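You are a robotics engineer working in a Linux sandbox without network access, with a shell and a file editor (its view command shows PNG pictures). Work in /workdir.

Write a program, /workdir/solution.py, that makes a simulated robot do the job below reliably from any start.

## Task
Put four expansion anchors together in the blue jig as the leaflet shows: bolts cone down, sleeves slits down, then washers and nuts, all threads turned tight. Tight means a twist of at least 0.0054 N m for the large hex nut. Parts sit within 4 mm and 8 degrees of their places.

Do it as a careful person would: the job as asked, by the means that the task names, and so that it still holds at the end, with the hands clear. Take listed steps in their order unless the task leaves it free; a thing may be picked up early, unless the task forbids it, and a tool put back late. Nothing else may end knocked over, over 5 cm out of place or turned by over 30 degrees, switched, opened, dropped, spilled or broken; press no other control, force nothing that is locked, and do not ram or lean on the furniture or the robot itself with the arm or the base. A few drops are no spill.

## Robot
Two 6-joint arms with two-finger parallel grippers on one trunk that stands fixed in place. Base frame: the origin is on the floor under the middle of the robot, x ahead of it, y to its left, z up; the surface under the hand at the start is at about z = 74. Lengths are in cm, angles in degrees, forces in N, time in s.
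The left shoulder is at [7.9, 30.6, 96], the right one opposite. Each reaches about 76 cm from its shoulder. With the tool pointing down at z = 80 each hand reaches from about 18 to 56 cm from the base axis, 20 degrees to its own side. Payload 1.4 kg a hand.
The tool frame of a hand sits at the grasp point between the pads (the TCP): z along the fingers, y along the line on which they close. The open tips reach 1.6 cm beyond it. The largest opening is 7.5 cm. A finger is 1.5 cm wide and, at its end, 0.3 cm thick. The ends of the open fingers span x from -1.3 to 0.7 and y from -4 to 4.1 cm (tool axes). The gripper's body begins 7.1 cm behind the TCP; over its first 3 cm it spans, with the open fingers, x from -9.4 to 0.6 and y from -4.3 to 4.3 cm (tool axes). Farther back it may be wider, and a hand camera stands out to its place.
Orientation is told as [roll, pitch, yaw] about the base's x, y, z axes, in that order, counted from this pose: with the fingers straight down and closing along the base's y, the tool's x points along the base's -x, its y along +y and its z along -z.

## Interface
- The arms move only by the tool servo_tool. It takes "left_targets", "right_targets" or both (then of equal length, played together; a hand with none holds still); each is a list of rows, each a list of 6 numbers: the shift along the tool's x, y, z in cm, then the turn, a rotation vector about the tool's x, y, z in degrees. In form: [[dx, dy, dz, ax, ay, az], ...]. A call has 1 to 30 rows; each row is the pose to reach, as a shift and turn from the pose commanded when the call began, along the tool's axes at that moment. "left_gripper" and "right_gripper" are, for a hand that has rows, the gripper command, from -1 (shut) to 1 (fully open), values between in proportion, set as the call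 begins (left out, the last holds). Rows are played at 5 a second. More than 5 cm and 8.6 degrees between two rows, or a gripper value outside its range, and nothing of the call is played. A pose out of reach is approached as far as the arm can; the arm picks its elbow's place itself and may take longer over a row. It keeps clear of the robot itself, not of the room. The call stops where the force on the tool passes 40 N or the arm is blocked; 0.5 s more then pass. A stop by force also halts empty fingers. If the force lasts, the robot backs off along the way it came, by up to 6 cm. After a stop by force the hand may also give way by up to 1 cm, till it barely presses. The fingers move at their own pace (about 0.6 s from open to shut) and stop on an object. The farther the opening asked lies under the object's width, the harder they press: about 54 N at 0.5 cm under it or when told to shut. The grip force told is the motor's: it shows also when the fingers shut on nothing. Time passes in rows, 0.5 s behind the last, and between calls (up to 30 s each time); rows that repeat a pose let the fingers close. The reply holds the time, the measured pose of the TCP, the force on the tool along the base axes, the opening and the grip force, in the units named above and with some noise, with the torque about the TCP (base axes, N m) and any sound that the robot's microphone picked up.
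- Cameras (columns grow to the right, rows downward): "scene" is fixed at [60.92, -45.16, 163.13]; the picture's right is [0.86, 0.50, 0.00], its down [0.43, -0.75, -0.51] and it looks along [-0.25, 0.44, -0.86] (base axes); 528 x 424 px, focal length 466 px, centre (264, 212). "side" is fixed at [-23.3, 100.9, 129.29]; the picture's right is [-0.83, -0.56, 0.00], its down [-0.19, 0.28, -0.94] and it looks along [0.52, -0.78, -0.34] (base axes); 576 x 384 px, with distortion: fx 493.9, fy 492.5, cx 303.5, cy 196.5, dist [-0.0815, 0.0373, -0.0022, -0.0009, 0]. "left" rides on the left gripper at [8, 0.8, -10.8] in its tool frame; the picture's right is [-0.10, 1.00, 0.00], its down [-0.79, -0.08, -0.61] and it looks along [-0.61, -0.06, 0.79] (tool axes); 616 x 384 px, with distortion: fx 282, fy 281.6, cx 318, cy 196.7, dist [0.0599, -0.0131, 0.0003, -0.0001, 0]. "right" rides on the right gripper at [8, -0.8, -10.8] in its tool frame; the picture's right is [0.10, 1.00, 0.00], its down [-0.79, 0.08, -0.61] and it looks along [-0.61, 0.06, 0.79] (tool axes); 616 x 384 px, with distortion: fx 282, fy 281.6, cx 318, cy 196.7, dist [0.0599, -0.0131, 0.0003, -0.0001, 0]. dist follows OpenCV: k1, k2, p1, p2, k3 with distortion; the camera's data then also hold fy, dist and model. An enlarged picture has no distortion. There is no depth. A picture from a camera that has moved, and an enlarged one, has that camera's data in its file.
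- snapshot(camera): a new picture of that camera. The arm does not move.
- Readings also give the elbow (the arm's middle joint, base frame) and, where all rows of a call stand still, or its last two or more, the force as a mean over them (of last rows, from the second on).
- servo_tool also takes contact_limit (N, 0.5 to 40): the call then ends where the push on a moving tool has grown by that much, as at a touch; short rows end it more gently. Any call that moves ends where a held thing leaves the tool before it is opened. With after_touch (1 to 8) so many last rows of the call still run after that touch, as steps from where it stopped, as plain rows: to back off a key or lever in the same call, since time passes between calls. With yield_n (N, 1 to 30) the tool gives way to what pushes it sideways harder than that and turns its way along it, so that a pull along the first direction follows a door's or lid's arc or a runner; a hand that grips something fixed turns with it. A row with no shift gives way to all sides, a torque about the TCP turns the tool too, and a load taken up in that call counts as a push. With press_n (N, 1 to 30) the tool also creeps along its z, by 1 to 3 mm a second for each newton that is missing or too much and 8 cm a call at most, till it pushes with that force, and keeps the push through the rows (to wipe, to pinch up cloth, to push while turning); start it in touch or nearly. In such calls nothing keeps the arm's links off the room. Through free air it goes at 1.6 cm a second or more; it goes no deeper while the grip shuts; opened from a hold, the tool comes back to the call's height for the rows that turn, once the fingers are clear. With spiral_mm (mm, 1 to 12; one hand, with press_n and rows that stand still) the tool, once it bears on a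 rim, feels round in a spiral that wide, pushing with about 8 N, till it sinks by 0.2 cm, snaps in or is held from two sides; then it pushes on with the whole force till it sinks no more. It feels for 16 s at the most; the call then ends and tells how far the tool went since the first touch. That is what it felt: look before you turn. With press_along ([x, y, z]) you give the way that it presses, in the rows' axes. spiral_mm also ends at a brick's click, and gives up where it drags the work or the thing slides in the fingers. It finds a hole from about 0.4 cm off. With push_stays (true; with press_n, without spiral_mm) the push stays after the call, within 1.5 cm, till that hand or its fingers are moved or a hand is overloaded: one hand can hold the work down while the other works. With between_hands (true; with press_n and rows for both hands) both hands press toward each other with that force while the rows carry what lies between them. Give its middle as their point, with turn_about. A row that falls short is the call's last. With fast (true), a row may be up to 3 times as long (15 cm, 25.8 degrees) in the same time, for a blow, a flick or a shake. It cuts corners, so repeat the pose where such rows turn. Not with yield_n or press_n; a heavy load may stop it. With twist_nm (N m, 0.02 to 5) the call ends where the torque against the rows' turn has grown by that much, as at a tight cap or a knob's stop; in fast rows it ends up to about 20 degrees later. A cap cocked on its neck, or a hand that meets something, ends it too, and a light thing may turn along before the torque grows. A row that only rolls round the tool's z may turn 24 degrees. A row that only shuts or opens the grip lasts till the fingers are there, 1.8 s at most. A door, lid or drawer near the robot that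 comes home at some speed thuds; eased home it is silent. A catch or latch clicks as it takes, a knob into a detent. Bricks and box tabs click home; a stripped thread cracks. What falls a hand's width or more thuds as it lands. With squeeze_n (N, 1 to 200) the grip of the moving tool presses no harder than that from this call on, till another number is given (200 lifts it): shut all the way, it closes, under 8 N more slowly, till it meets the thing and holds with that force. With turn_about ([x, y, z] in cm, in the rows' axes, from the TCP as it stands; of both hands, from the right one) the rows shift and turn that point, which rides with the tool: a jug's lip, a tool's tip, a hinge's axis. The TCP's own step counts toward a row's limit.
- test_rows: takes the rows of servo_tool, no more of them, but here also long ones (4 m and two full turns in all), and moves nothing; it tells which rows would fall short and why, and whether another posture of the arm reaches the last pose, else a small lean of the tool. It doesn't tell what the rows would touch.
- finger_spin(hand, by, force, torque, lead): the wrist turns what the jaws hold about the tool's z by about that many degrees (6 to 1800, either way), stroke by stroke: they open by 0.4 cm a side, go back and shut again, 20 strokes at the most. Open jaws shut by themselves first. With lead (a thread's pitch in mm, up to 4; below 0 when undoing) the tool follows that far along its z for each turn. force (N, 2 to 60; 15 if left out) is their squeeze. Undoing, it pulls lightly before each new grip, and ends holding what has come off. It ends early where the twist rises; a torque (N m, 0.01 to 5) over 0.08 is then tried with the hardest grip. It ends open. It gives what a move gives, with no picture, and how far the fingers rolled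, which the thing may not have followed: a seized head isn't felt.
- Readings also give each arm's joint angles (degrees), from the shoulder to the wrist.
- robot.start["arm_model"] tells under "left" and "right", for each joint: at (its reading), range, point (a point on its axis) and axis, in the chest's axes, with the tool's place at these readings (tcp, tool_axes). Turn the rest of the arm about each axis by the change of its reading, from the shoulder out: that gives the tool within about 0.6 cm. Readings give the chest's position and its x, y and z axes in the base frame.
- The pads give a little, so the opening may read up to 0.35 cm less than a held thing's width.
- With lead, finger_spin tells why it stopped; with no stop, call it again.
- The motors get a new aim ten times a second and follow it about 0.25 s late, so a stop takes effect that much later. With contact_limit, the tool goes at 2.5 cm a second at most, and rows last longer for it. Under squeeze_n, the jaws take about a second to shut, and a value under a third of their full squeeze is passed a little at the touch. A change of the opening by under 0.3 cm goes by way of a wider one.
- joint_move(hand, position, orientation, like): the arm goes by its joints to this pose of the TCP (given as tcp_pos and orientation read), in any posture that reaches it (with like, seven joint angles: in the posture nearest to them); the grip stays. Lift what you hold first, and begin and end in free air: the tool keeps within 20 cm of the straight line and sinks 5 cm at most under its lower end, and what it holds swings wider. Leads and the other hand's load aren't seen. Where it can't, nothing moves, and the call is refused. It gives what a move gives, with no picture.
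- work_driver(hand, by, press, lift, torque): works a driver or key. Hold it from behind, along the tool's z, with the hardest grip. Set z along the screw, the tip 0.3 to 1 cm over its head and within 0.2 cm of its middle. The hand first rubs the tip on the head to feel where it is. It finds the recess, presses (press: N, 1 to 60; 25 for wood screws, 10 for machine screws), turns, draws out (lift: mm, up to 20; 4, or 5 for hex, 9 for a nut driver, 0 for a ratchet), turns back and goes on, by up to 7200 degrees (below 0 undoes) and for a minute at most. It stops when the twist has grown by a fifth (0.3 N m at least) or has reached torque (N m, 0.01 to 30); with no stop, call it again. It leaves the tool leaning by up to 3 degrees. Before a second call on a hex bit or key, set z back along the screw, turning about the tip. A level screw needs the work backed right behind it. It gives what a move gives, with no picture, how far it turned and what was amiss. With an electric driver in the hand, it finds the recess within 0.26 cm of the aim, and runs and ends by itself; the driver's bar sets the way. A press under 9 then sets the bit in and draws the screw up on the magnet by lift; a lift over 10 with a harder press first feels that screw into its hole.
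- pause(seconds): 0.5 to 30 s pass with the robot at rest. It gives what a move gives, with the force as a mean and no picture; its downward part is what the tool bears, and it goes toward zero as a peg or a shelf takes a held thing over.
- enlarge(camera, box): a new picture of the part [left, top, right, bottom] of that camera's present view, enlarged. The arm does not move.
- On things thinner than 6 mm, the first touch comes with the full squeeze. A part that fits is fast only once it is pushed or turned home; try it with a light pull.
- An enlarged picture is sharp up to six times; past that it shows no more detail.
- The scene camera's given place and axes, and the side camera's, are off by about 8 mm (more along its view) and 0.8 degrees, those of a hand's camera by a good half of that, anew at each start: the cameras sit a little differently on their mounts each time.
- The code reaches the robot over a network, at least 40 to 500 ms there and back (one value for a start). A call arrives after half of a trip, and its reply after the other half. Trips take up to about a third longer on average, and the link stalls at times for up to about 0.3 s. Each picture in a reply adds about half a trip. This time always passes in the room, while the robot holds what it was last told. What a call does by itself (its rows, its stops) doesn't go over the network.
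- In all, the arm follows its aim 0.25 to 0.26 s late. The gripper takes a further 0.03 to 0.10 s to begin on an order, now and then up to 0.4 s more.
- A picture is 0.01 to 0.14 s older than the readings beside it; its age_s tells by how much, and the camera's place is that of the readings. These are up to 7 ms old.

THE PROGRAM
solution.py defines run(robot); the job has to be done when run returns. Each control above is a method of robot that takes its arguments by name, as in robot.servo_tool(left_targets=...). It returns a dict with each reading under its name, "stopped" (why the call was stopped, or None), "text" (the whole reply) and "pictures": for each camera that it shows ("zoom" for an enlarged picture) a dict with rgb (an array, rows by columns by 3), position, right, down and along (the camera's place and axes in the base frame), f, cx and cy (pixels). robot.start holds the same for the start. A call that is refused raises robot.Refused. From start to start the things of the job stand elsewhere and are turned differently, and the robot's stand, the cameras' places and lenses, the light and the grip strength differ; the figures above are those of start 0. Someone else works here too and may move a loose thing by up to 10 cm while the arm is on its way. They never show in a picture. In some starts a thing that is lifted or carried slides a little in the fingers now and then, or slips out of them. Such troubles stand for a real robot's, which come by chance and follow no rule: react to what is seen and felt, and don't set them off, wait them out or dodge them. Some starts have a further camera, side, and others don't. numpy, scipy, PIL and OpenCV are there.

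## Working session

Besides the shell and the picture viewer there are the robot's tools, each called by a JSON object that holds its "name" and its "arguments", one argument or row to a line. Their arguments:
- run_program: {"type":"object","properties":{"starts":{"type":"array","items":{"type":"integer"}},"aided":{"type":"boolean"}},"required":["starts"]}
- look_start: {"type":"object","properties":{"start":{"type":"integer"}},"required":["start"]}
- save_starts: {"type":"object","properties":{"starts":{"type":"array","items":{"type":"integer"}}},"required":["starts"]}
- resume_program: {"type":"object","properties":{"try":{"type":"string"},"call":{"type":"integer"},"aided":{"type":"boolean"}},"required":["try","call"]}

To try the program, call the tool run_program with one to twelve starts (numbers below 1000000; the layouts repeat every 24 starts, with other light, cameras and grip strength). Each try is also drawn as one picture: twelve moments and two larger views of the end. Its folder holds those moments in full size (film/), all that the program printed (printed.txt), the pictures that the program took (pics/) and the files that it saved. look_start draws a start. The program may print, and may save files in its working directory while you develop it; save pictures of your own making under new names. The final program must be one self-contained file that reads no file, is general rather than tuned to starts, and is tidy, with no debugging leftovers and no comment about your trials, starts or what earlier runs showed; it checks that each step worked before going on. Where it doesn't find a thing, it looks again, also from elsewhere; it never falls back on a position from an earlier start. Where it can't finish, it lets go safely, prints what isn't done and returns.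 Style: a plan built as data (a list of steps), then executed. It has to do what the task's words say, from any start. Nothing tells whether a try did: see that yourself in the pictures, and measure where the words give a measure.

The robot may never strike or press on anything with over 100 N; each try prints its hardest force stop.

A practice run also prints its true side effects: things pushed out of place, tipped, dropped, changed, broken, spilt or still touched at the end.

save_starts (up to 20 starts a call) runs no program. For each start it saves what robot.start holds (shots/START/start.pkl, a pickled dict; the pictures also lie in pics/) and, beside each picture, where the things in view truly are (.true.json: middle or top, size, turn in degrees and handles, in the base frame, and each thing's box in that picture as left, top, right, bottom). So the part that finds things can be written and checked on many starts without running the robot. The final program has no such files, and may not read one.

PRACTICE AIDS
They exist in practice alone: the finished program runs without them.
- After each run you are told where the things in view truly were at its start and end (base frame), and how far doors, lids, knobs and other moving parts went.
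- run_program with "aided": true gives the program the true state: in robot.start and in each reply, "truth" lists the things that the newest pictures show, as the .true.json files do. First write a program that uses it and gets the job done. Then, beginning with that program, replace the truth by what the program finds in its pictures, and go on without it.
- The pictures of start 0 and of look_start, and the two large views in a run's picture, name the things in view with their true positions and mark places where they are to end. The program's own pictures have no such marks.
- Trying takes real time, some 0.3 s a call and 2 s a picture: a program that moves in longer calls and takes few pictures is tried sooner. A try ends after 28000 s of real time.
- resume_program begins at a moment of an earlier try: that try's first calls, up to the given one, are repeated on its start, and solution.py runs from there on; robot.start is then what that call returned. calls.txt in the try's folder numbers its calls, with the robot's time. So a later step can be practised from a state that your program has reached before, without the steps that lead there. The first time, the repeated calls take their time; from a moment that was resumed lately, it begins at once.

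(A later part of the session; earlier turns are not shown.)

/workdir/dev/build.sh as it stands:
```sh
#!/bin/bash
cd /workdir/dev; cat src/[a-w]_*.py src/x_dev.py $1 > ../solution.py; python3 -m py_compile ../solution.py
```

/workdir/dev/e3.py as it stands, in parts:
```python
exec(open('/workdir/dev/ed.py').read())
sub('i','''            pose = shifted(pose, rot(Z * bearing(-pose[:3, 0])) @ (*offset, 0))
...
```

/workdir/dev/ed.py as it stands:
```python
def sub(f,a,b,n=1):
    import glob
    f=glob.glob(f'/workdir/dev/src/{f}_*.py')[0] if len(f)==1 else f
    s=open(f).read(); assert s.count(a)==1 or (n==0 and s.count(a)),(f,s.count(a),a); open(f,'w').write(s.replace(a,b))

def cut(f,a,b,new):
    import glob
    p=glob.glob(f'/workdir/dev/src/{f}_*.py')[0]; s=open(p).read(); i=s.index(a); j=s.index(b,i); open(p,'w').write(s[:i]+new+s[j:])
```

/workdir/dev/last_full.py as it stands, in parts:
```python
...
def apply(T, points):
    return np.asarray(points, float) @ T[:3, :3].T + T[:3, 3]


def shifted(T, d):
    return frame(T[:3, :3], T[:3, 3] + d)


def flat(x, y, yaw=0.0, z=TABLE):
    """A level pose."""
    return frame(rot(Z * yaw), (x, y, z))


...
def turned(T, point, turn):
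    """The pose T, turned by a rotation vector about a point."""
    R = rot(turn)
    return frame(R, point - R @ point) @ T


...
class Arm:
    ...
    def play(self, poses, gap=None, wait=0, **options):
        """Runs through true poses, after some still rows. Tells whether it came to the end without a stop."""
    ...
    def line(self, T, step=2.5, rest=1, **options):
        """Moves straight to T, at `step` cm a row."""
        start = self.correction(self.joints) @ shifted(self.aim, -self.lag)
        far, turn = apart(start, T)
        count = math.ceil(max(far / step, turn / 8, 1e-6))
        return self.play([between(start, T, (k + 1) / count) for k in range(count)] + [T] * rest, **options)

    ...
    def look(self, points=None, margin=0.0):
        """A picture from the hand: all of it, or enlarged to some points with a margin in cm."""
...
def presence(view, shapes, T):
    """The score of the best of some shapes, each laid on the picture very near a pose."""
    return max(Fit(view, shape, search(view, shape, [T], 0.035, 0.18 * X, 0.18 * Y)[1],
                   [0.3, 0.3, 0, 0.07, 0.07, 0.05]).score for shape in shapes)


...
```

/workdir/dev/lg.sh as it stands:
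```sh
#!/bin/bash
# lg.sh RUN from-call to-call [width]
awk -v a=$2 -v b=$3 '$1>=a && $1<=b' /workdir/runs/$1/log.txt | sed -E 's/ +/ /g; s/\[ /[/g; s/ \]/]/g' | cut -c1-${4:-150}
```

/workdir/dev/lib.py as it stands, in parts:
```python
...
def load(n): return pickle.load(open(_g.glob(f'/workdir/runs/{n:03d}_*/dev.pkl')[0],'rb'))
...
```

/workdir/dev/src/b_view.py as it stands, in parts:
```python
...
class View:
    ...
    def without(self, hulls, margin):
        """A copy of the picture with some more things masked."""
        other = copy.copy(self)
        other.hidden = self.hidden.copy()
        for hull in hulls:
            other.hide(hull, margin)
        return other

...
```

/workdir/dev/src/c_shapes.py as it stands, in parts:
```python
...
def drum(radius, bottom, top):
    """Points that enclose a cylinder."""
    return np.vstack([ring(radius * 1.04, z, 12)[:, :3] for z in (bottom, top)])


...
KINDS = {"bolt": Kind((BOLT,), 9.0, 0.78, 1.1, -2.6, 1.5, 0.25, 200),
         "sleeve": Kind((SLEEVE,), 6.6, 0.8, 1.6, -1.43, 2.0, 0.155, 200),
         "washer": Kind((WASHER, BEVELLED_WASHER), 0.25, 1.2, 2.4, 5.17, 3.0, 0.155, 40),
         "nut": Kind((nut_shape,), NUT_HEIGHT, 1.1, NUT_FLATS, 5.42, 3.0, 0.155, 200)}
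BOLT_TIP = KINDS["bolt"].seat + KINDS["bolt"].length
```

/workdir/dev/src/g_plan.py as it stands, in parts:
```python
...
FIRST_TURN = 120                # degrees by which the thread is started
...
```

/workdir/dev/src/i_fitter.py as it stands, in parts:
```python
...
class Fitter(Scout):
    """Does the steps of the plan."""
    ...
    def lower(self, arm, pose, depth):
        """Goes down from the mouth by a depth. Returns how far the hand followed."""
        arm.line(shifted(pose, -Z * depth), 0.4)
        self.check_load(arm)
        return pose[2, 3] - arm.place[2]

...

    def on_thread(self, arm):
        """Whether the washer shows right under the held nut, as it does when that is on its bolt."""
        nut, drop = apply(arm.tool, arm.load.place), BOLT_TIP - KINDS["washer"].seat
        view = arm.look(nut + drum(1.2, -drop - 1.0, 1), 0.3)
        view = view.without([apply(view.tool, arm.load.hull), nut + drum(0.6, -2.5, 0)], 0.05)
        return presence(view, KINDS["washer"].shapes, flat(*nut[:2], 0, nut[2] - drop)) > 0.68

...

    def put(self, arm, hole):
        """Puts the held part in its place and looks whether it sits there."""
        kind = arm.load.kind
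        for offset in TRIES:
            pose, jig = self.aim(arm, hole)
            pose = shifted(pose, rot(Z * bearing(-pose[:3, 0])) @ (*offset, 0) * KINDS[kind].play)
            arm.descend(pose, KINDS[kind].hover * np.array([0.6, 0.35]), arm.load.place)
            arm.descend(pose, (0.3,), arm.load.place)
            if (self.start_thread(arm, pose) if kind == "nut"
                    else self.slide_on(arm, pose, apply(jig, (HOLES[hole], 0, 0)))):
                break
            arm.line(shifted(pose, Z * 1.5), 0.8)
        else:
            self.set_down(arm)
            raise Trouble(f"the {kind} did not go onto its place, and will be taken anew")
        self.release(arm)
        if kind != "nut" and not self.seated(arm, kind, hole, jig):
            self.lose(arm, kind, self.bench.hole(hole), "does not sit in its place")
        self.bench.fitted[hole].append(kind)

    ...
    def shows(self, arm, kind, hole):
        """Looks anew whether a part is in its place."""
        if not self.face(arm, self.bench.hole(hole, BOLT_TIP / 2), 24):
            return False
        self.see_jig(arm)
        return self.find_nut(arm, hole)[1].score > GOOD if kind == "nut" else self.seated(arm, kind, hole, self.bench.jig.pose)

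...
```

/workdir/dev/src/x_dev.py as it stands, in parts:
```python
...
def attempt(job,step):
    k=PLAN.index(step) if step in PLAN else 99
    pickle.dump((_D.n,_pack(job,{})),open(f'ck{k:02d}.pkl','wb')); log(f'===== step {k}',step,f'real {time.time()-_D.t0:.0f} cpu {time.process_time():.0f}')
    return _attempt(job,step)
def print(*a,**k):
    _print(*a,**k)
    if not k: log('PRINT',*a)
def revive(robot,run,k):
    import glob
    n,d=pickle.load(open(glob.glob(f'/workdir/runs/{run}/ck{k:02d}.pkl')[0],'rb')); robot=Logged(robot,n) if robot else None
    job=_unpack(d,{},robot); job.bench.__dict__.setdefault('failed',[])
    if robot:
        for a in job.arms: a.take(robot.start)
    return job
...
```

```bash
cd /workdir; bash dev/lg.sh 031_start5 275 345 170 | grep -v "line<descend"
```

```text
 276 570s fit#4 refit<see 0.94 n219 at [27.04 -2.31 77.44] yaw 91 tilt 0.6 s0.56
 277 570s fit#5 held_fit<feel 0.96 n104 at [27.12 -5.72 86.64] yaw -119 tilt 0.1 s0.41
 277 570s felt True shift [0.19 -0.03 -0.05] turn [-0.07 -0.35 -1.37] at [0.61 -0.03 1.83]
 278 570s fit#6 bolt_end<aim 0.65 n57 at [27.53 -6. 74.8] yaw 91 tilt 0.0 s0.31
 278 570s aim -> ([27.27 -5.88 85.71]h150l10, [27.04 -2.31 77.4]h-89l-0)
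 282 578s . line<lower 4 to [27.8 -6.19 84.91] off [0.28 0.26 0.88] 1.4deg F [-0.3 -0.1 5.4] g1.78 
 282 578s lower -> -0.08
 283 582s . start_thread<start_thread 16 to [28.3 -6.15 84.91] off [-0.11 -0.1 0.84] 0.6deg F [-1.2 -1.7 6.8] g1.78 
 284 582s fit#7 presence<on_thread 0.17 n24 at [27.95 -6.35 82.61] yaw -0 tilt 0.0 s0.11
 284 582s fit#8 presence<on_thread 0.13 n38 at [27.88 -6.34 82.6] yaw 0 tilt 0.0 s0.12
 284 582s on_thread -> False
 284 582s PRINT try 1 look 1 False
 285 584s . line<lower 3 to [28.3 -6.15 85.51] off [-0.12 -0.08 0.27] 0.5deg F [-1.5 -1.6 1.6] g1.78 
 285 584s lower -> -0.07
 286 589s . start_thread<start_thread 17 to [27.8 -6.19 86.21] off [0.04 -0.05 -0.34] 0.3deg F [0.2 0.3 -0.7] g1.78 
 286 589s start_thread -> False
 287 590s . line<start_thread 3 to [27.8 -6.19 87.21] off [-0.14 -0.24 -0.58] 0.6deg F [0.1 0. -0.1] g1.78 
 288 590s fit#9 presence<on_thread 0.27 n22 at [27.77 -6.54 83.49] yaw -0 tilt 0.0 s0.12
 288 590s fit#10 presence<on_thread 0.28 n32 at [27.84 -6.56 83.5] yaw -0 tilt 0.0 s0.13
 288 590s on_thread -> False
 288 590s PRINT after turning back, still on: False
 289 592s . line<put 2 to [27.8 -6.19 87.21] off [-0.14 -0.23 -0.58] 0.6deg F [-0.5 -0.7 0.] g1.78 
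 289 592s fly right [26.58 -5.33 88.71]h149l10 None
 291 594s fit#11 refit<see 0.97 n208 at [27.11 -2.3 77.43] yaw 91 tilt 0.5 s0.56
 292 594s fit#12 held_fit<feel 0.95 n104 at [26.93 -5.68 87.14] yaw -120 tilt 0.3 s0.46
 292 594s felt True shift [0.01 -0. -0.01] turn [0.06 0.01 0.] at [0.61 -0.03 1.82]
 293 594s fit#13 bolt_end<aim 0.95 n57 at [27.07 -5.6 74.8] yaw 91 tilt 0.0 s0.47
 293 594s aim -> ([26.8 -5.46 85.7]h149l10, [27.11 -2.3 77.4]h-89l-0)
 297 602s . line<lower 4 to [26.27 -5.14 84.9] off [0.3 0.16 0.88] 1.2deg F [-0.4 0.7 7.3] g1.78 
 297 602s lower -> -0.08
 298 607s . start_thread<start_thread 16 to [26.79 -5.12 84.9] off [0.62 0.22 0.91] 2.3deg F [-0.8 -1.3 5.8] g1.78 
 299 607s fit#14 presence<on_thread 0.43 n23 at [27.24 -5.12 82.68] yaw 0 tilt 0.0 s0.14
 299 607s fit#15 presence<on_thread 0.44 n34 at [27.24 -5.12 82.68] yaw -0 tilt 0.0 s0.14
 299 607s on_thread -> False
 299 607s PRINT try 2 look 1 False
 300 609s . line<lower 3 to [26.79 -5.12 85.5] off [0.42 0.08 0.32] 1.6deg F [-0.1 0.2 0.4] g1.78 
 300 609s lower -> -0.12
 301 613s . start_thread<start_thread 17 to [26.27 -5.14 86.2] off [-0.15 -0.1 -0.33] 0.5deg F [-0.7 0.2 -1.8] g1.78 
 301 613s start_thread -> False
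 302 615s . line<start_thread 3 to [26.27 -5.14 87.2] off [-0.19 -0.18 -0.43] 0.7deg F [0.1 0.7 -0.5] g1.78 
 303 615s fit#16 presence<on_thread 0.09 n23 at [26.33 -5.43 83.65] yaw 0 tilt 0.0 s0.11
 303 615s fit#17 presence<on_thread 0.13 n31 at [26.29 -5.46 83.65] yaw -0 tilt 0.0 s0.12
 303 615s on_thread -> False
 303 615s PRINT after turning back, still on: False
 304 617s . line<put 2 to [26.27 -5.14 87.2] off [-0.17 -0.18 -0.43] 0.6deg F [-1. -0.2 -0.1] g1.78 
 304 617s fly right [26.63 -5.31 88.7]h149l10 None
 306 619s fit#18 refit<see 0.96 n207 at [27.18 -2.39 77.44] yaw 91 tilt 0.5 s0.56
 307 619s fit#19 held_fit<feel 0.94 n104 at [26.97 -5.43 87.05] yaw -120 tilt 0.3 s0.46
 307 619s felt True shift [0.01 0. -0.01] turn [0.03 0.11 0.12] at [0.62 -0.03 1.81]
 308 619s fit#20 bolt_end<aim 0.91 n57 at [27.13 -5.71 74.8] yaw 91 tilt 0.0 s0.44
 308 619s aim -> ([26.86 -5.56 85.69]h148l10, [27.18 -2.39 77.4]h-89l-0)
 312 627s . line<lower 4 to [26.86 -5.56 84.89] off [0.03 -0.01 0.84] 0.4deg F [0.3 -0.3 7.4] g1.78 
 312 627s lower -> -0.04
 313 631s . start_thread<start_thread 16 to [27.38 -5.55 84.89] off [-0.02 -0.11 0.76] 0.5deg F [-0.2 -1.1 4.3] g1.78 
 314 631s fit#21 presence<on_thread 0.76 n25 at [27.15 -5.82 82.52] yaw -0 tilt 0.0 s0.27
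 314 631s fit#22 presence<on_thread 0.64 n33 at [27.15 -5.84 82.52] yaw -0 tilt 0.0 s0.24
 314 631s on_thread -> True
 314 631s PRINT try 3 look 1 True
 315 635s . line<lower 8 to [27.38 -5.55 87.39] off [0.04 -0.06 -0.49] 0.3deg F [0.3 0.4 -1.3] g1.78 
 315 635s lower -> -1.21
 316 635s fit#23 presence<on_thread 0.76 n25 at [27.13 -5.82 83.78] yaw -0 tilt 0.0 s0.28
 316 635s fit#24 presence<on_thread 0.79 n34 at [27.13 -5.84 83.78] yaw 0 tilt 0.0 s0.25
 316 635s on_thread -> True
 316 635s PRINT try 3 look 2 True
 317 638s . line<lower 6 to [27.38 -5.55 85.49] off [-0.03 -0.08 0.17] 0.2deg F [-0.4 0.4 2.9] g1.78 
 317 638s lower -> 0.03
 318 642s . start_thread<start_thread 17 to [26.86 -5.56 86.19] off [-0. -0.02 -0.46] 0.2deg F [0.4 -0.1 -1.5] g1.78 
 318 642s start_thread -> False
 319 643s . line<start_thread 3 to [26.86 -5.56 87.19] off [-0.03 -0.05 -0.56] 0.2deg F [-0.1 -0.1 -1.7] g1.78 
 320 643s fit#25 presence<on_thread 0.78 n23 at [26.97 -5.83 83.51] yaw -0 tilt 0.0 s0.28
 320 643s fit#26 presence<on_thread 0.89 n35 at [27.05 -5.86 83.51] yaw 0 tilt 0.0 s0.25
 320 643s on_thread -> True
 320 643s PRINT after turning back, still on: True
 321 645s . line<put 2 to [26.86 -5.56 87.19] off [-0.02 -0.05 -0.55] 0.2deg F [-0.2 0.2 -1.4] g1.78 
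 321 645s fly right [26.69 -5.4 88.69]h149l10 None
 323 648s fit#27 refit<see 0.97 n209 at [27.1 -2.32 77.43] yaw 91 tilt 0.5 s0.56
 324 648s fit#28 held_fit<feel 0.96 n104 at [26.89 -5.81 86.78] yaw -120 tilt 0.2 s0.45
 324 648s felt True shift [0. -0. 0.] turn [0.07 0.02 0.16] at [0.62 -0.03 1.82]
 325 648s fit#29 bolt_end<aim 0.37 n49 at [26.46 -5.16 74.8] yaw 91 tilt 0.0 s0.11
 326 651s . line<aim 2 to [26.63 -5.33 89.2] off [-0.18 -0.32 -0.27] 0.5deg F [-0.1 -1. -1.2] g1.78 
 327 651s fit#30 bolt_end<aim 0.21 n56 at [27. -4.98 74.8] yaw 91 tilt 0.0 s0.11
 328 653s . line<aim 2 to [26.63 -5.33 89.2] off [-0.18 -0.31 -0.27] 0.4deg F [-0.9 -0.2 -0.8] g1.78 
 328 653s fly right [26.63 -5.33 88.7]h149l10 None
 330 655s fit#31 refit<see 0.96 n209 at [27.06 -2.32 77.46] yaw 91 tilt 0.5 s0.55
 331 655s fit#32 held_fit<feel 0.96 n104 at [26.82 -5.69 86.61] yaw -120 tilt 0.2 s0.45
 331 655s felt True shift [-0. 0. 0.] turn [0.02 -0.01 0.06] at [0.62 -0.03 1.82]
 332 655s fit#33 bolt_end<aim 0.37 n49 at [26.5 -5.12 74.8] yaw 91 tilt 0.0 s0.12
 333 658s . line<aim 2 to [26.58 -5.32 89.2] off [-0.21 -0.25 -0.55] 0.7deg F [-0.8 0.1 -1.4] g1.78 
 334 658s fit#34 bolt_end<aim 0.25 n56 at [27.03 -4.94 74.8] yaw 91 tilt 0.0 s0.12
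 335 660s . line<aim 2 to [26.58 -5.33 89.2] off [-0.2 -0.24 -0.55] 0.7deg F [0.6 -0.4 -1.2] g1.78 
 335 660s fly right [26.58 -5.33 88.7]h149l10 None
 337 663s fit#35 refit<see 0.95 n206 at [27.08 -2.33 77.47] yaw 91 tilt 0.5 s0.56
 338 663s fit#36 held_fit<feel 0.96 n104 at [26.69 -5.79 86.59] yaw -120 tilt 0.6 s0.45
 338 663s felt True shift [0. -0. -0.] turn [0.02 0.01 0.08] at [0.63 -0.03 1.81]
 339 663s fit#37 bolt_end<aim 0.47 n51 at [26.38 -5.31 74.8] yaw 91 tilt 0.0 s0.11
 340 666s . line<aim 2 to [26.6 -5.34 89.19] off [-0.24 -0.21 -0.46] 0.9deg F [0.1 0.1 -1.6] g1.78 
 341 666s fit#38 bolt_end<aim 0.20 n56 at [27.05 -5.01 74.8] yaw 91 tilt 0.0 s0.12
 342 668s . line<aim 2 to [26.6 -5.34 89.19] off [-0.24 -0.21 -0.46] 0.9deg F [-1. -0.1 -1.7] g1.78 
 342 668s find_again right jig@[27.08 -2.33 77.4]
 342 668s fly right [21.27 -9.95 100.83]h53l8 None
 344 673s fit#39 refit<see 0.79 n199 at [27.37 -2.34 77.39] yaw 91 tilt 0.2 s0.46
 344 673s PRINT fit nut 1: the nut could not be lined up with its place
 344 673s put right 1
 344 673s fly right [26.88 -5.35 88.69]h149l10 None
```

```bash
cd /workdir; cat > dev/e4.py <<'E'
exec(open('/workdir/dev/ed.py').read())
cut('i','''    def on_thread(self, arm):''','''    def put(self''','''    def washer_follows(self, arm):
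        """How well the washer shows right under the held nut, where it is when the nut is on its bolt."""
        nut, drop = apply(arm.tool, arm.load.place), BOLT_TIP - KINDS["washer"].seat
        view = arm.look(nut + drum(1.2, -drop - 1.0, 1), 0.3)
        view = view.without([apply(view.tool, arm.load.hull), nut + drum(0.6, -2.5, 0)], 0.05)
        return presence(view, KINDS["washer"].shapes, flat(*nut[:2], 0, nut[2] - drop))

    def start_thread(self, arm, pose):
        """Presses the nut on the bolt and gives it a first turn. Tells whether the anchor then follows a light pull."""
        poses = [turned(pose, apply(pose, arm.load.place), -Z * angle) for angle in range(8, FIRST_TURN + 1, 8)]
        self.lower(arm, pose, 0.8)
        arm.play([shifted(T, -Z * 0.8) for T in poses + poses[-1:]])
        pressed, pose = self.washer_follows(arm), poses[-1]
        self.lower(arm, pose, -1.7)
        if min(pressed, self.washer_follows(arm)) < 0.7:
            self.lower(arm, pose, -2.4)
            if self.washer_follows(arm) < 0.52:
                return False
        self.lower(arm, pose, 0.2)
        return True

''')
sub('i','''            arm.line(shifted(pose, Z * 1.5), 0.8)
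''','''            if kind != "nut":
                arm.line(shifted(pose, Z * 1.5), 0.8)
''')
sub('x',"on_thread","washer_follows")
E
python3 dev/e4.py; cat > dev/part.py <<'E'
TRIES=((-4,0),(4,0),(0,3.5),(0,-3.5),(0,0),(-1,0),(1,0))
def run(robot):
    job=revive(robot,'023_start5',5)
    real=Fitter.washer_follows; st=Fitter.start_thread; S={'try':0,'n':0}
    def start_thread(s,arm,pose):
        S['try']+=1; S['n']=0; return st(s,arm,pose)
    def wf(s,arm):
        r=real(s,arm); S['n']+=1; print('try',S['try'],'look',S['n'],round(r,2))
        return 0 if S['n']==1 else r
    Fitter.washer_follows=wf; Fitter.start_thread=start_thread
    attempt(job,('fit','nut',1)); print('shows',job.shows(job.right,'nut',1))
E
bash dev/build.sh part.py
```

```text
(no output)
```

{"name": "resume_program", "arguments": {
  "try": "023_start5",
  "call": 262
}}

```text
start 5: the program ran to its end; ended at 648 s after 61 calls; force stops 0; side effects: none; picture: runs/032_start5/film.png
truly, at the start (base frame, cm): blue anchor jig middle [32.3, 21.4, 75.7], turned -75.0 degrees; large cone bolt middle [39.4, 50.6, 76.0], turned -2.0 degrees; long slit sleeve middle [52.3, -1.1, 77.7], turned -90.0 degrees; large washer middle [46.3, -1.1, 75.4], turned -90.0 degrees; large cone bolt middle [43.9, 50.5, 76.0], turned 178.0 degrees; long slit sleeve middle [52.3, -5.7, 77.7], turned -70.0 degrees; large washer middle [46.3, -5.7, 75.4], turned -90.0 degrees; large cone bolt middle [48.2, 50.3, 76.0], turned -2.0 degrees; long slit sleeve middle [52.3, -10.3, 77.7], turned -50.0 degrees; large washer middle [46.3, -10.3, 75.4], turned -90.0 degrees; large cone bolt middle [52.6, 50.2, 76.0], turned -2.0 degrees; long slit sleeve middle [52.3, -14.9, 77.7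], turned -30.0 degrees; large washer middle [46.3, -14.9, 75.4], turned -90.0 degrees; large hex nut middle [47.9, 15.1, 74.5], turned -48.0 degrees; large hex nut middle [39.2, -19.6, 74.5], turned -90.0 degrees; large hex nut middle [49.0, 19.7, 74.5], turned 169.0 degrees
truly, at the end (base frame, cm): blue anchor jig middle [28.1, -2.2, 75.7], turned -88.0 degrees; large cone bolt middle [39.3, 50.6, 76.0], turned -2.0 degrees; long slit sleeve middle [52.3, -1.1, 77.7], turned -90.0 degrees; large washer middle [46.3, -1.1, 75.4], turned -90.0 degrees; large cone bolt middle [43.7, 50.5, 76.0], turned -2.0 degrees; long slit sleeve middle [52.3, -5.7, 77.7], turned -70.0 degrees; large washer middle [46.3, -5.7, 75.4], turned -90.0 degrees; large cone bolt middle [48.1, 50.3, 76.0], turned -2.0 degrees; long slit sleeve middle [28.1, -5.6, 79.3], turned -30.0 degrees; large washer middle [46.3, -10.3, 75.4], turned -90.0 degrees; large cone bolt middle [28.1, -5.6, 79.3], turned 99.0 degrees; long slit sleeve middle [42.9, -1.5, 75.2], turned -137.0 degrees; large washer middle [28.1, -5.5, 82.7], turned -159.0 degrees; large hex nut middle [47.9, 15.1, 74.5], turned -48.0 degrees; large hex nut middle [28.1, -5.6, 84.2], turned 1.0 degrees; large hex nut middle [49.0, 19.7, 74.5], turned 169.0 degrees
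try 1 look 1 0.4
try 1 look 2 0.33
try 1 look 3 0.35
try 2 look 1 0.29
try 2 look 2 0.29
try 2 look 3 0.3
try 3 look 1 0.88
try 3 look 2 0.97
try 3 look 3 0.94
shows True
```

```bash
cd /workdir && bash dev/build.sh full.py && wc -l solution.py dev/src/*.py && python3 -m py_compile solution.py && ls runs | tail -5
```

```text
  2419 solution.py
   126 dev/src/a_geom.py
   228 dev/src/b_view.py
   165 dev/src/c_shapes.py
   293 dev/src/d_arm.py
   210 dev/src/e_find.py
   205 dev/src/f_bench.py
   212 dev/src/g_plan.py
   276 dev/src/h_scout.py
   559 dev/src/i_fitter.py
    31 dev/src/j_run.py
   113 dev/src/x_dev.py
  4837 total
029_start45
030_start37
030_start64
031_start5
032_start5
```

```bash
cd /workdir && cat dev/src/j_run.py dev/src/x_dev.py dev/src/g_plan.py
```

```text
# ------------------------------------------------------------------ the plan

PLAN = ([("survey",), ("fetch_jig",)]
        + [("fit", kind, hole) for kind in ("bolt", "sleeve", "washer") for hole in range(len(HOLES))]
        + [step for hole in range(len(HOLES)) for step in (("fit", "nut", hole), ("tighten", hole))]
        + [("return_jig",), ("inspect",)])
ATTEMPTS = 8


def describe(step):
    return " ".join(str(word).replace("_", " ") for word in step)


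def attempt(job, step):
    """Does one step, trying again after trouble. Tells whether it is done."""
    for job.failures in range(ATTEMPTS):
        try:
            if job.failures:
                job.recover()
            getattr(job, step[0])(*step[1:])
            return True
        except (Trouble, job.robot.Refused, ValueError, cv2.error) as trouble:
            print(f"{describe(step)}: {trouble}")
    return False


def run(robot):
    job = Fitter(robot)
    undone = list(itertools.dropwhile(functools.partial(attempt, job), PLAN))
    attempt(job, ("withdraw",))
    print("Not done: " + ", ".join(map(describe, undone)) if undone else "All four anchors are together and tight.")

import pickle, time, sys, os
np.set_printoptions(suppress=True,precision=2,linewidth=170)
class _D: log=None; n=0; k=0; t=0; t0=time.time(); depth=0; rb=None; pics=True
def log(*a):
    if _D.log: print(f'{_D.n:4d} {_D.t:5.0f}s',' '*_D.depth+' '.join(str(x) for x in a).replace('\n',' '),file=_D.log,flush=True)
def say(*a): print(*a); log(*a)
class Logged:
    def __init__(s,robot,n=0):
        s.r=robot; s.start=robot.start; s.Refused=robot.Refused; _D.n=n; _D.rb=s; _D.log=open('log.txt','w'); os.makedirs('fits',exist_ok=True); s.truth=None
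    def __getattr__(s,name):
        def call(**kw):
            try: r=getattr(s.r,name)(**kw)
            except s.Refused as e: log('REFUSED',name,e); raise
            _D.n+=1; _D.t=r.get('time',_D.t); s.last=r; s.truth=r.get('truth',s.truth)
            extra=[l for l in r['text'].split('\n') if not l.startswith(('left_','right_','time','chest')) and 'joints allow' not in l and 'stops so far' not in l and l.strip()]
            if name not in('snapshot','enlarge') and (r.get('stopped') or extra): log(f'[{name}]',r.get('stopped') or '',' '.join(extra)[:400])
            return r
        return call
def _caller(k=2):
    f=sys._getframe(k); names=[]
    while f and len(names)<2:
        if not f.f_code.co_name.startswith(('<','_')): names.append(f.f_code.co_name)
        f=f.f_back
    return '<'.join(names)
_fit=Fit.__init__; _search=search
def _fitlog(self,views,shape,*a,**k):
    _fit(self,views,shape,*a,**k)
    if not _D.log: return
    v=views[-1] if isinstance(views,list) else views; _D.k+=1; who=_caller(); u=unnudge(self.pose)
    log(f'fit#{_D.k} {who} {self.score:.2f} n{self.count} at',u[3:],f'yaw {yaw_of(self.pose):.0f} tilt {math.degrees(math.acos(min(1,self.pose[2,2]))):.1f}',f's{getattr(_D,"s",0):.2f}')
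    im=v.rgb.copy(); im[v.hidden>0]=im[v.hidden>0]*.75+np.array([0,40,0])
    for p in outline(v,shape,self.pose)[1]: cv2.circle(im,tuple(np.round(p).astype(int).tolist()),1,(255,0,0),-1)
    cv2.putText(im,f'#{_D.k} {who} {self.score:.2f}',(3,14),0,.5,(255,255,0),1,cv2.LINE_AA)
    cv2.imwrite(f'fits/{_D.k:04d}.jpg',im[...,::-1],[cv2.IMWRITE_JPEG_QUALITY,85])
Fit.__init__=_fitlog
def search(*a):
    r=_search(*a); _D.s=r[0]
    if _caller().startswith('start_thread'): log('search',round(r[0],2),r[1][:3,3])
    return r
def _brief(x):
    if isinstance(x,Arm): return x.side
    if isinstance(x,Thing): return f'{x.kind}@{x.middle if isinstance(x,Part) else x.place}'
    if isinstance(x,Grasp): return f'grasp({x.arm.side} {_brief(x.pose)} gap {x.gap:.1f} cost {x.cost:.1f})'
    if isinstance(x,np.ndarray) and x.shape==(4,4): return f'{x[:3,3]}h{bearing(-x[:3,0]):.0f}l{math.degrees(math.asin(np.clip(-x[2,0],-1,1))):.0f}'
    if isinstance(x,(tuple,list)): return '('+', '.join(_brief(y) for y in x[:4])+')'
    if isinstance(x,(View,Fit)) or callable(x): return type(x).__name__
    if isinstance(x,dict): return '('+', '.join(_brief(y) for y in x.values())+')'
    if isinstance(x,float): return f'{x:.2f}'
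    return str(x)
def _trace(owner,name,result=False,quiet=False):
    f=getattr(owner,name) if owner else globals()[name]
    def _g(*a,**k):
        if not quiet: log(name,*[_brief(x) for x in a[1:]]); _D.depth+=1
        try: r=f(*a,**k)
        finally: _D.depth-=not quiet
        if result: log(name,'->',_brief(r))
        return r
    if owner: setattr(owner,name,_g)
    else: globals()[name]=_g
for _n in'fly circle find_again hunt pick put set_down tighten slide release'.split(): _trace(Fitter,_n)
for _n in'choose aim lower slide_on start_thread washer_follows seated wrench shows'.split(): _trace(Fitter,_n,True,True)
_trace(Arm,'calibrate',True,True); _trace(None,'tip_depth',True,True); _trace(None,'slits_at_origin',True,True)
_grip=Arm.grip; _scan=scan; _feel=Fitter.feel
def _griplog(s,gap,**k): _grip(s,gap,**k); log(f'grip {gap:.1f} -> {s.gap:.2f} at',s.place,'lag',s.lag)
Arm.grip=_griplog
_play=Arm.play
def _playlog(s,poses,*a,**k):
    r=_play(s,poses,*a,**k)
    if not _caller().startswith(('fly','settle')) or not r: log(f'. {_caller()} {len(poses)} to',poses[-1][:3,3],'off',s.place-poses[-1][:3,3],f'{apart(s.tool,poses[-1])[1]:.1f}deg F',np.array(_D.rb.last[s.side+'_ft_force']),f'g{s.gap:.2f}',f"Tz{_D.rb.last[s.side+'_ft_torque'][2]:.2f}" if 'fast' in k or 'wrench' in _caller() else '','' if r else 'STOPPED')
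    return r
Arm.play=_playlog
def scan(*a):
    r=_scan(*a); log('scan',*[f'{s:.2f}{T[:3,3]}' for s,T in r]); return r
def _feellog(s,arm):
    b=arm.load.pose; r=_feel(s,arm); d=arm.load.pose; log('felt',r,'shift',d[:3,3]-b[:3,3],'turn',unrot(d[:3,:3]@b[:3,:3].T),'at',d[:3,3]); return r
Fitter.feel=_feellog
def _pack(x,memo):
    if isinstance(x,(Arm,Thing,Bench,Fitter)):
        if id(x) not in memo:
            memo[id(x)]=d={'__c':type(x).__name__}; d.update({k:_pack(v,memo) for k,v in x.__dict__.items() if k!='robot'})
        return memo[id(x)]
    if isinstance(x,(list,tuple)): return type(x)(_pack(y,memo) for y in x)
    return x
def _unpack(x,memo,robot):
    if isinstance(x,dict) and '__c' in x:
        if id(x) not in memo:
            c=globals()[x['__c']]; memo[id(x)]=o=c.__new__(c); o.__dict__.update({k:_unpack(v,memo,robot) for k,v in x.items() if k!='__c'})
            if isinstance(o,(Arm,Fitter)): o.robot=robot
        return memo[id(x)]
    if isinstance(x,(list,tuple)): return type(x)(_unpack(y,memo,robot) for y in x)
    return x
_attempt=attempt; _run=run; _print=print
def attempt(job,step):
    k=PLAN.index(step) if step in PLAN else 99
    pickle.dump((_D.n,_pack(job,{})),open(f'ck{k:02d}.pkl','wb')); log(f'===== step {k}',step,f'real {time.time()-_D.t0:.0f} cpu {time.process_time():.0f}')
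    return _attempt(job,step)
def print(*a,**k):
    _print(*a,**k)
    if not k: log('PRINT',*a)
def revive(robot,run,k):
    import glob
    n,d=pickle.load(open(glob.glob(f'/workdir/runs/{run}/ck{k:02d}.pkl')[0],'rb')); robot=Logged(robot,n) if robot else None
    job=_unpack(d,{},robot); job.bench.__dict__.setdefault('failed',[])
    if robot:
        for a in job.arms: a.take(robot.start)
    return job
def steps(job,a,b):
    for step in PLAN[a:b]:
        if not attempt(job,step): break
    pickle.dump((_D.n,_pack(job,{})),open(f'ck{b:02d}.pkl','wb')); print(f'calls {_D.n} sim {_D.t:.0f} real {time.time()-_D.t0:.0f} cpu {time.process_time():.0f}')
def run(robot):
    _run(Logged(robot)); print(f'calls {_D.n} sim {_D.t:.0f} real {time.time()-_D.t0:.0f} cpu {time.process_time():.0f}')
# ------------------------------------------------------------------ planning

PAD = np.array([(0.48, 0, -6.0), (0.48, 0, TIP), (-0.75, 0, TIP), (-7.1, 0, -6.0)])
CAMERA = np.array([8, 0, -10.7])
FIRST_TURN = 120                # degrees by which the thread is started


def viewpoint(at, heading, lean, distance):
    """The tool pose from which a place shows in the free part of the hand's picture."""
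    R = attitude(heading, lean)
    return frame(R, at - R @ (distance * rot(-Y * 22) @ Z + CAMERA))


@functools.lru_cache(None)
def pad_point(lean, under):
    """The middle of a leaning pad at a height over its lowest corner, in tool axes."""
    R = attitude(0, lean)
    corners = PAD @ R.T
    low = corners[:, 2].argmin()
    height = corners[low, 2] + under
    middle = np.mean([np.interp(height, edge[:, 2], edge[:, 0]) for edge in (corners[low::-1], corners[low:])])
    return R.T @ (middle, 0, height)


def grasp_choices(part, floor):
    """How a part may be taken. Each choice comes with its cost: headings, leans, rolls about the
    heading, then holds (the height on the part's axis, and how far the tips go under it)."""
    if part.lying:
        along = {"bolt": 4.8, "sleeve": 4.6}.get(part.kind, KINDS[part.kind].length / 2)
        clear = apply(part.pose, Z * along)[2] - floor
        down = bearing(-part.pose[:3, 2])
        return ({down: 0, down + 180: 0.5}, {40: 0, 30: 0.3, 50: 0.3, 15: 0.8},
                {0: 0, 12: 0.3, -12: 0.3, 24: 0.8, -24: 0.8},
                {(along, round(min(1.15, clear - 0.15), 1)): 0, (along, round(min(0.7, clear - 0.35), 1)): 0.4})
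    headings = {heading: 0 for heading in range(0, 360, 15)}
    if part.tilted and part.kind != "sleeve":
        uphill, clear = bearing(-part.pose[:3, 2]), part.middle[2] - floor
        return ({uphill + turn + off: turn / 400 + abs(off) / 40 for turn in (0, 180) for off in (-15, 0, 15)},
                {0: 0, 15: 0, 30: 0.2, 45: 0.6}, {0: 0},
                {(KINDS[part.kind].length / 2, round(np.clip(clear - 0.2, 0.2, 0.5), 1)): 0})
    if part.kind == "nut":
        return ({yaw_of(part.pose) + NUT_HOLD + 60 * k + off: abs(off) / 25 for k in range(6) for off in (-16, 0, 16)},
                {0: 0, 10: 0.1, 20: 0.3, 32: 0.6, 45: 1.0, -12: 0.4}, {0: 0},
                {(0.65, 0.45): 0, (0.8, 0.35): 0.5, (0.9, 0.2): 1.6})
    if part.kind == "washer":
        hold = (0.12, 0.45) if part.place[2] - floor > 0.5 else (0.2, 0.2)
        return headings, {0: 0, 12: 0.1, 24: 0.3, 36: 0.6, 48: 1.0}, {0: 0}, {hold: 0}
    return (headings, {20: 0, 10: 0.2, 30: 0.2, 0: 0.5, 42: 0.6}, {0: 0},
            {(KINDS[part.kind].length - 1.0, 1.0): 0})


@dataclass
class Grasp:
    cost: float
    arm: Arm
    pose: np.ndarray
    gap: float
    clear: float        # from this far above it, the fingers are over the part


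def hidden_from(T, part, blocks):
    """Whether some tall block stands between a part and the hand's camera, with the tool at T."""
    tall, top = blocks[blocks[:, 6] > TABLE + 3], np.r_[part.middle[:2], part.hull[:, 2].max()]
    shares = np.linspace(0.15, 0.9, 16)[:, None]
    sight = np.c_[top + (apply(T, CAMERA) - top) * shares, 0.2 + KINDS[part.kind].radius * (1 - shares)]
    return len(tall) > 0 and room(np.eye(4), sight, tall) < 0


def grasps(bench, arms, part):
    """The grasps of a part that the arms can make, the best first."""
    kind = KINDS[part.kind]
    headings, leans, rolls, holds = grasp_choices(part, bench.floor(part.middle))
    blocks = bench.blocks(but=part)
    blocks, failed = blocks[beside(part.middle, blocks) < 24], bench.failures_at(part)
    variants = sorted((cost + 1.5 * abs(offset) + 0.3 * (spare < 1), hold, offset, kind.width + spare)
                      for hold, cost in holds.items() for offset in (0, 0.25, -0.25, 0.45, -0.45)
                      for spare in (1.6, 0.8))
    found = []
    for heading, lean, roll in itertools.product(headings, leans, rolls):
        R = rot(level(heading) * roll) @ attitude(heading, lean)

        def pose(hold, offset):
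            return frame(R, apply(part.pose, Z * hold[0]) + offset * level(heading) - R @ pad_point(lean, hold[1]))

        T = pose(*variants[0][1:3])
        clear = part.hull[:, 2].max() - apply(T, PAD)[:, 2].min()
        eases = {arm: arm.ease(shifted(T, Z * (clear + 4))) for arm in arms}
        eases = {arm: min(ease, arm.ease(T)) for arm, ease in eases.items() if ease > 0}
        best = (np.inf,)
        for cost, hold, offset, gap in variants if eases else []:
            if cost < best[0]:
                T = pose(hold, offset)
                space = min(room(T, hand_balls(width), blocks) for width in (gap, kind.width))
                best = min(best, (cost + 5 * max(0.0, 0.4 - space) + 15 * max(0.0, 0.1 - space), hold, offset, gap))
        for arm, ease in eases.items():
            T = pose(*best[1:3])
            cost = (best[0] + 2.5 * any(hidden_from(shifted(T, Z * (clear + up)), part, blocks) for up in (0.9, 4))
                    + headings[heading] + leans[lean] + rolls[roll] + 0.06 * max(0, 14 - ease)
                    + sum(max(0.0, 1 - apart(other, T)[1] / 50) for other in failed)
                    + 0.3 * (apart(arm.tool, T)[1] > 8) + 0.002 * abs(wrap(heading - bearing(part.middle - arm.base))))
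            if ease > 0 and best[0] < 9:
                found.append(Grasp(cost, arm, T, best[3], clear))
    return sorted(found, key=lambda grasp: grasp.cost)


def spanner(at, heading):
    """The tool pose that holds a nut from above, with the finger tips on either side of a point on its axis."""
    R = attitude(heading)
    return frame(R, at - R @ (-0.25, 0, TIP))


def arc(at, start, end, step):
    """Such poses from one heading to another, at most `step` degrees apart."""
    return [spanner(at, heading) for heading in np.linspace(start, end, math.ceil(abs(end - start) / step - 0.01) + 1)]


def levelling_lean(held):
    """The hand's lean at which a part, held at that pose, stands upright."""
    return math.degrees(math.atan2(-held[0, 2], -held[2, 2]))


def mouth_height(kind):
    """The height over the jig at which a part first meets what it goes into or onto."""
    return 0.0 if kind == "bolt" else BOLT_TIP


def placing(bench, arm, kind, held, hole):
    """The best tool pose that stands a held part at the mouth of its place, or None.

    From there the hand must be able to take it down to its seat and to give a nut its first turn.
    """
    if KINDS[kind].length < 3 and not -20 < levelling_lean(held) < 27:
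        return None
    blocks, balls = bench.blocks(but=hole), hand_balls(KINDS[kind].width + 1.6)
    mouth, poses, scores = bench.hole(hole, mouth_height(kind)), [], []
    for yaw in range(0, 360, 15):
        T = flat(*mouth[:2], yaw, mouth[2]) @ inv(held)
        deep = shifted(T, Z * (KINDS[kind].seat - mouth_height(kind)))
        space = room(deep, balls, blocks)
        ease = min(arm.ease(deep), arm.ease(shifted(T, Z * KINDS[kind].hover))) if space > 0.3 else -90
        poses.append(T)
        scores.append(min(ease, 30) + 4 * min(space, 2.5) if ease > 1 else -90)
    scores = np.min([np.roll(scores, k) for k in range(FIRST_TURN // 15 + 1 if kind == "nut" else 1)], 0)
    return poses[scores.argmax()] if scores.max() > 0 else None


def jig_routes(bench, arm, goals):
    """Ways to slide the jig to one of some goals, the best first, each with the parts in its way.

    A goal is a cost, x, y and the turn from where the jig stands; a way is rows of x, y and yaw.
    """
    start = np.array([*bench.jig.place[:2], yaw_of(bench.jig.pose)])
    areas = [(tray.pose, 0, *TRAY_HALF[tray.kind]) for tray in bench.trays] + [(bench.leaflet, 9, 9, LEAFLET_HALF)]
    blocks = np.array([block(T, x, 0, a, b, 1) for T, x, a, b in areas])
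    corners = np.vstack([apply(T, box_corners(a, b, 0, 0)[::2] + x * X) for T, x, a, b in areas])
    parts = [part for part in bench.loose if not bench.tray_at(part.middle)]
    spots = np.vstack([corners] + [part.middle for part in parts])
    sizes = np.array([KINDS[part.kind].length / 2 * part.lying + KINDS[part.kind].radius for part in parts])
    rim = [(x, y) for x in np.linspace(-1, 1, 3) * JIG_LENGTH / 2 for y in (-JIG_WIDTH / 2, JIG_WIDTH / 2)]

    def spaces(states):
        """The room between the jig and the fixed things, and between it and each loose part."""
        rows = states.reshape(-1, 3)
        c, s = np.cos(np.radians(rows[:, 2])), np.sin(np.radians(rows[:, 2]))
        points = np.array([(rows[:, 0] + x * c - y * s, rows[:, 1] + x * s + y * c) for x, y in rim]).transpose(2, 0, 1)
        near = beside(spots, np.c_[rows[:, :2], c, s, np.tile((JIG_LENGTH / 2, JIG_WIDTH / 2), (len(rows), 1))]).T
        fixed = np.min([beside(points, blocks).min((1, 2)), near[:, :len(corners)].min(1),
                        points[..., 0].min(1) - max(bench.front - 5, 12), rows[:, 0] - bench.front - 4], 0)
        return fixed.reshape(states.shape[:-1]), (near[:, len(corners):] - sizes).reshape(*states.shape[:-1], -1)

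    def costs(ways):
        fixed, loose = spaces(ways)
        hit = loose.min(1) < np.minimum(1.3, loose_now - 0.2)
        roll = ways[..., 2] - np.degrees(np.arctan2(ways[..., 1] - arm.base[1], ways[..., 0] - arm.base[0]))
        roll = np.minimum(*(abs(wrap(roll + heading)).max(1) for heading in (0, 180)))
        return (20 * np.maximum(min(1.2, fixed_now) - fixed.min(1), 0) + 0.5 * (np.maximum(3 - fixed, 0) ** 2).mean(1)
                + np.where(hit, 1.2, 0.5 * np.maximum(np.minimum(2.5, loose_now) - loose.min(1), 0)).sum(1)
                + np.maximum(roll - 106, 0)), hit

    fixed_now, loose_now = spaces(start)
    ends = np.array([(x, y, start[2] + turn) for _, x, y, turn in goals])
    prices = np.array([goal[0] for goal in goals])
    order = np.argsort(prices + costs(ends[:, None])[0])
    bends = np.array(list(itertools.product((0.3, 0.7), range(-12, 13, 3), range(-12, 13, 3), np.linspace(0, 1, 5))))
    found, shares = [], np.linspace(0, 1, 15)[:, None]
    for side in (-1, 1):
        for k in [k for k in order if side * goals[k][3] >= 0][:4]:
            vias = start + np.c_[bends[:, :1] * (ends[k] - start)[:2] + bends[:, 1:3], bends[:, 3] * goals[k][3]]
            ways = np.concatenate([start + (vias[:, None] - start) * shares,
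                                   vias[:, None] + (ends[k] - vias[:, None]) * shares[1:]], 1)
            cost, hit = costs(ways)
            cost += prices[k] + 0.03 * np.linalg.norm(np.diff(ways, axis=1) * (1, 1, 0.3), axis=2).sum(1)
            found += [(cost[i], ways[i], list(itertools.compress(parts, hit[i]))) for i in np.argsort(cost)[:60:6]]
    return [(way, parts) for cost, way, parts in sorted(found, key=lambda route: route[0]) if cost < 30]


def jig_grip(bench, arm, way):
    """A hold on the jig, in its own axes, with which the arm can follow a way; or None."""
    blocks, anchors, balls = bench.blocks(but=bench.jig), bench.anchor_blocks(), hand_balls(FULL_GAP)
    ends = [flat(*way[k], JIG_TOP) for k in (0, -1)]
    for along, lean in sorted(itertools.product((0, 3, -3, 6, -6), (0, 10, 22)), key=lambda c: abs(c[0]) + c[1] / 4):
        for heading, depth in itertools.product((0, 180), (2.2, 1.7, 1.3)):
            R = attitude(heading, lean)
            grip = frame(R, (along, 0, -0.4 * depth) - R @ pad_point(lean, 0.6 * depth))
            if (min(room(T @ grip, balls, blocks) for T in ends) > 0.2
                    and (not anchors or room(ends[0] @ grip, balls, np.array(anchors)) > 0.6)
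                    and all(arm.ease(shifted(T @ grip, Z * 8)) > 0 for T in ends)
                    and all(arm.ease(flat(*state, JIG_TOP) @ grip) > 4 for state in way[::4])):
                return grip
    return None
```

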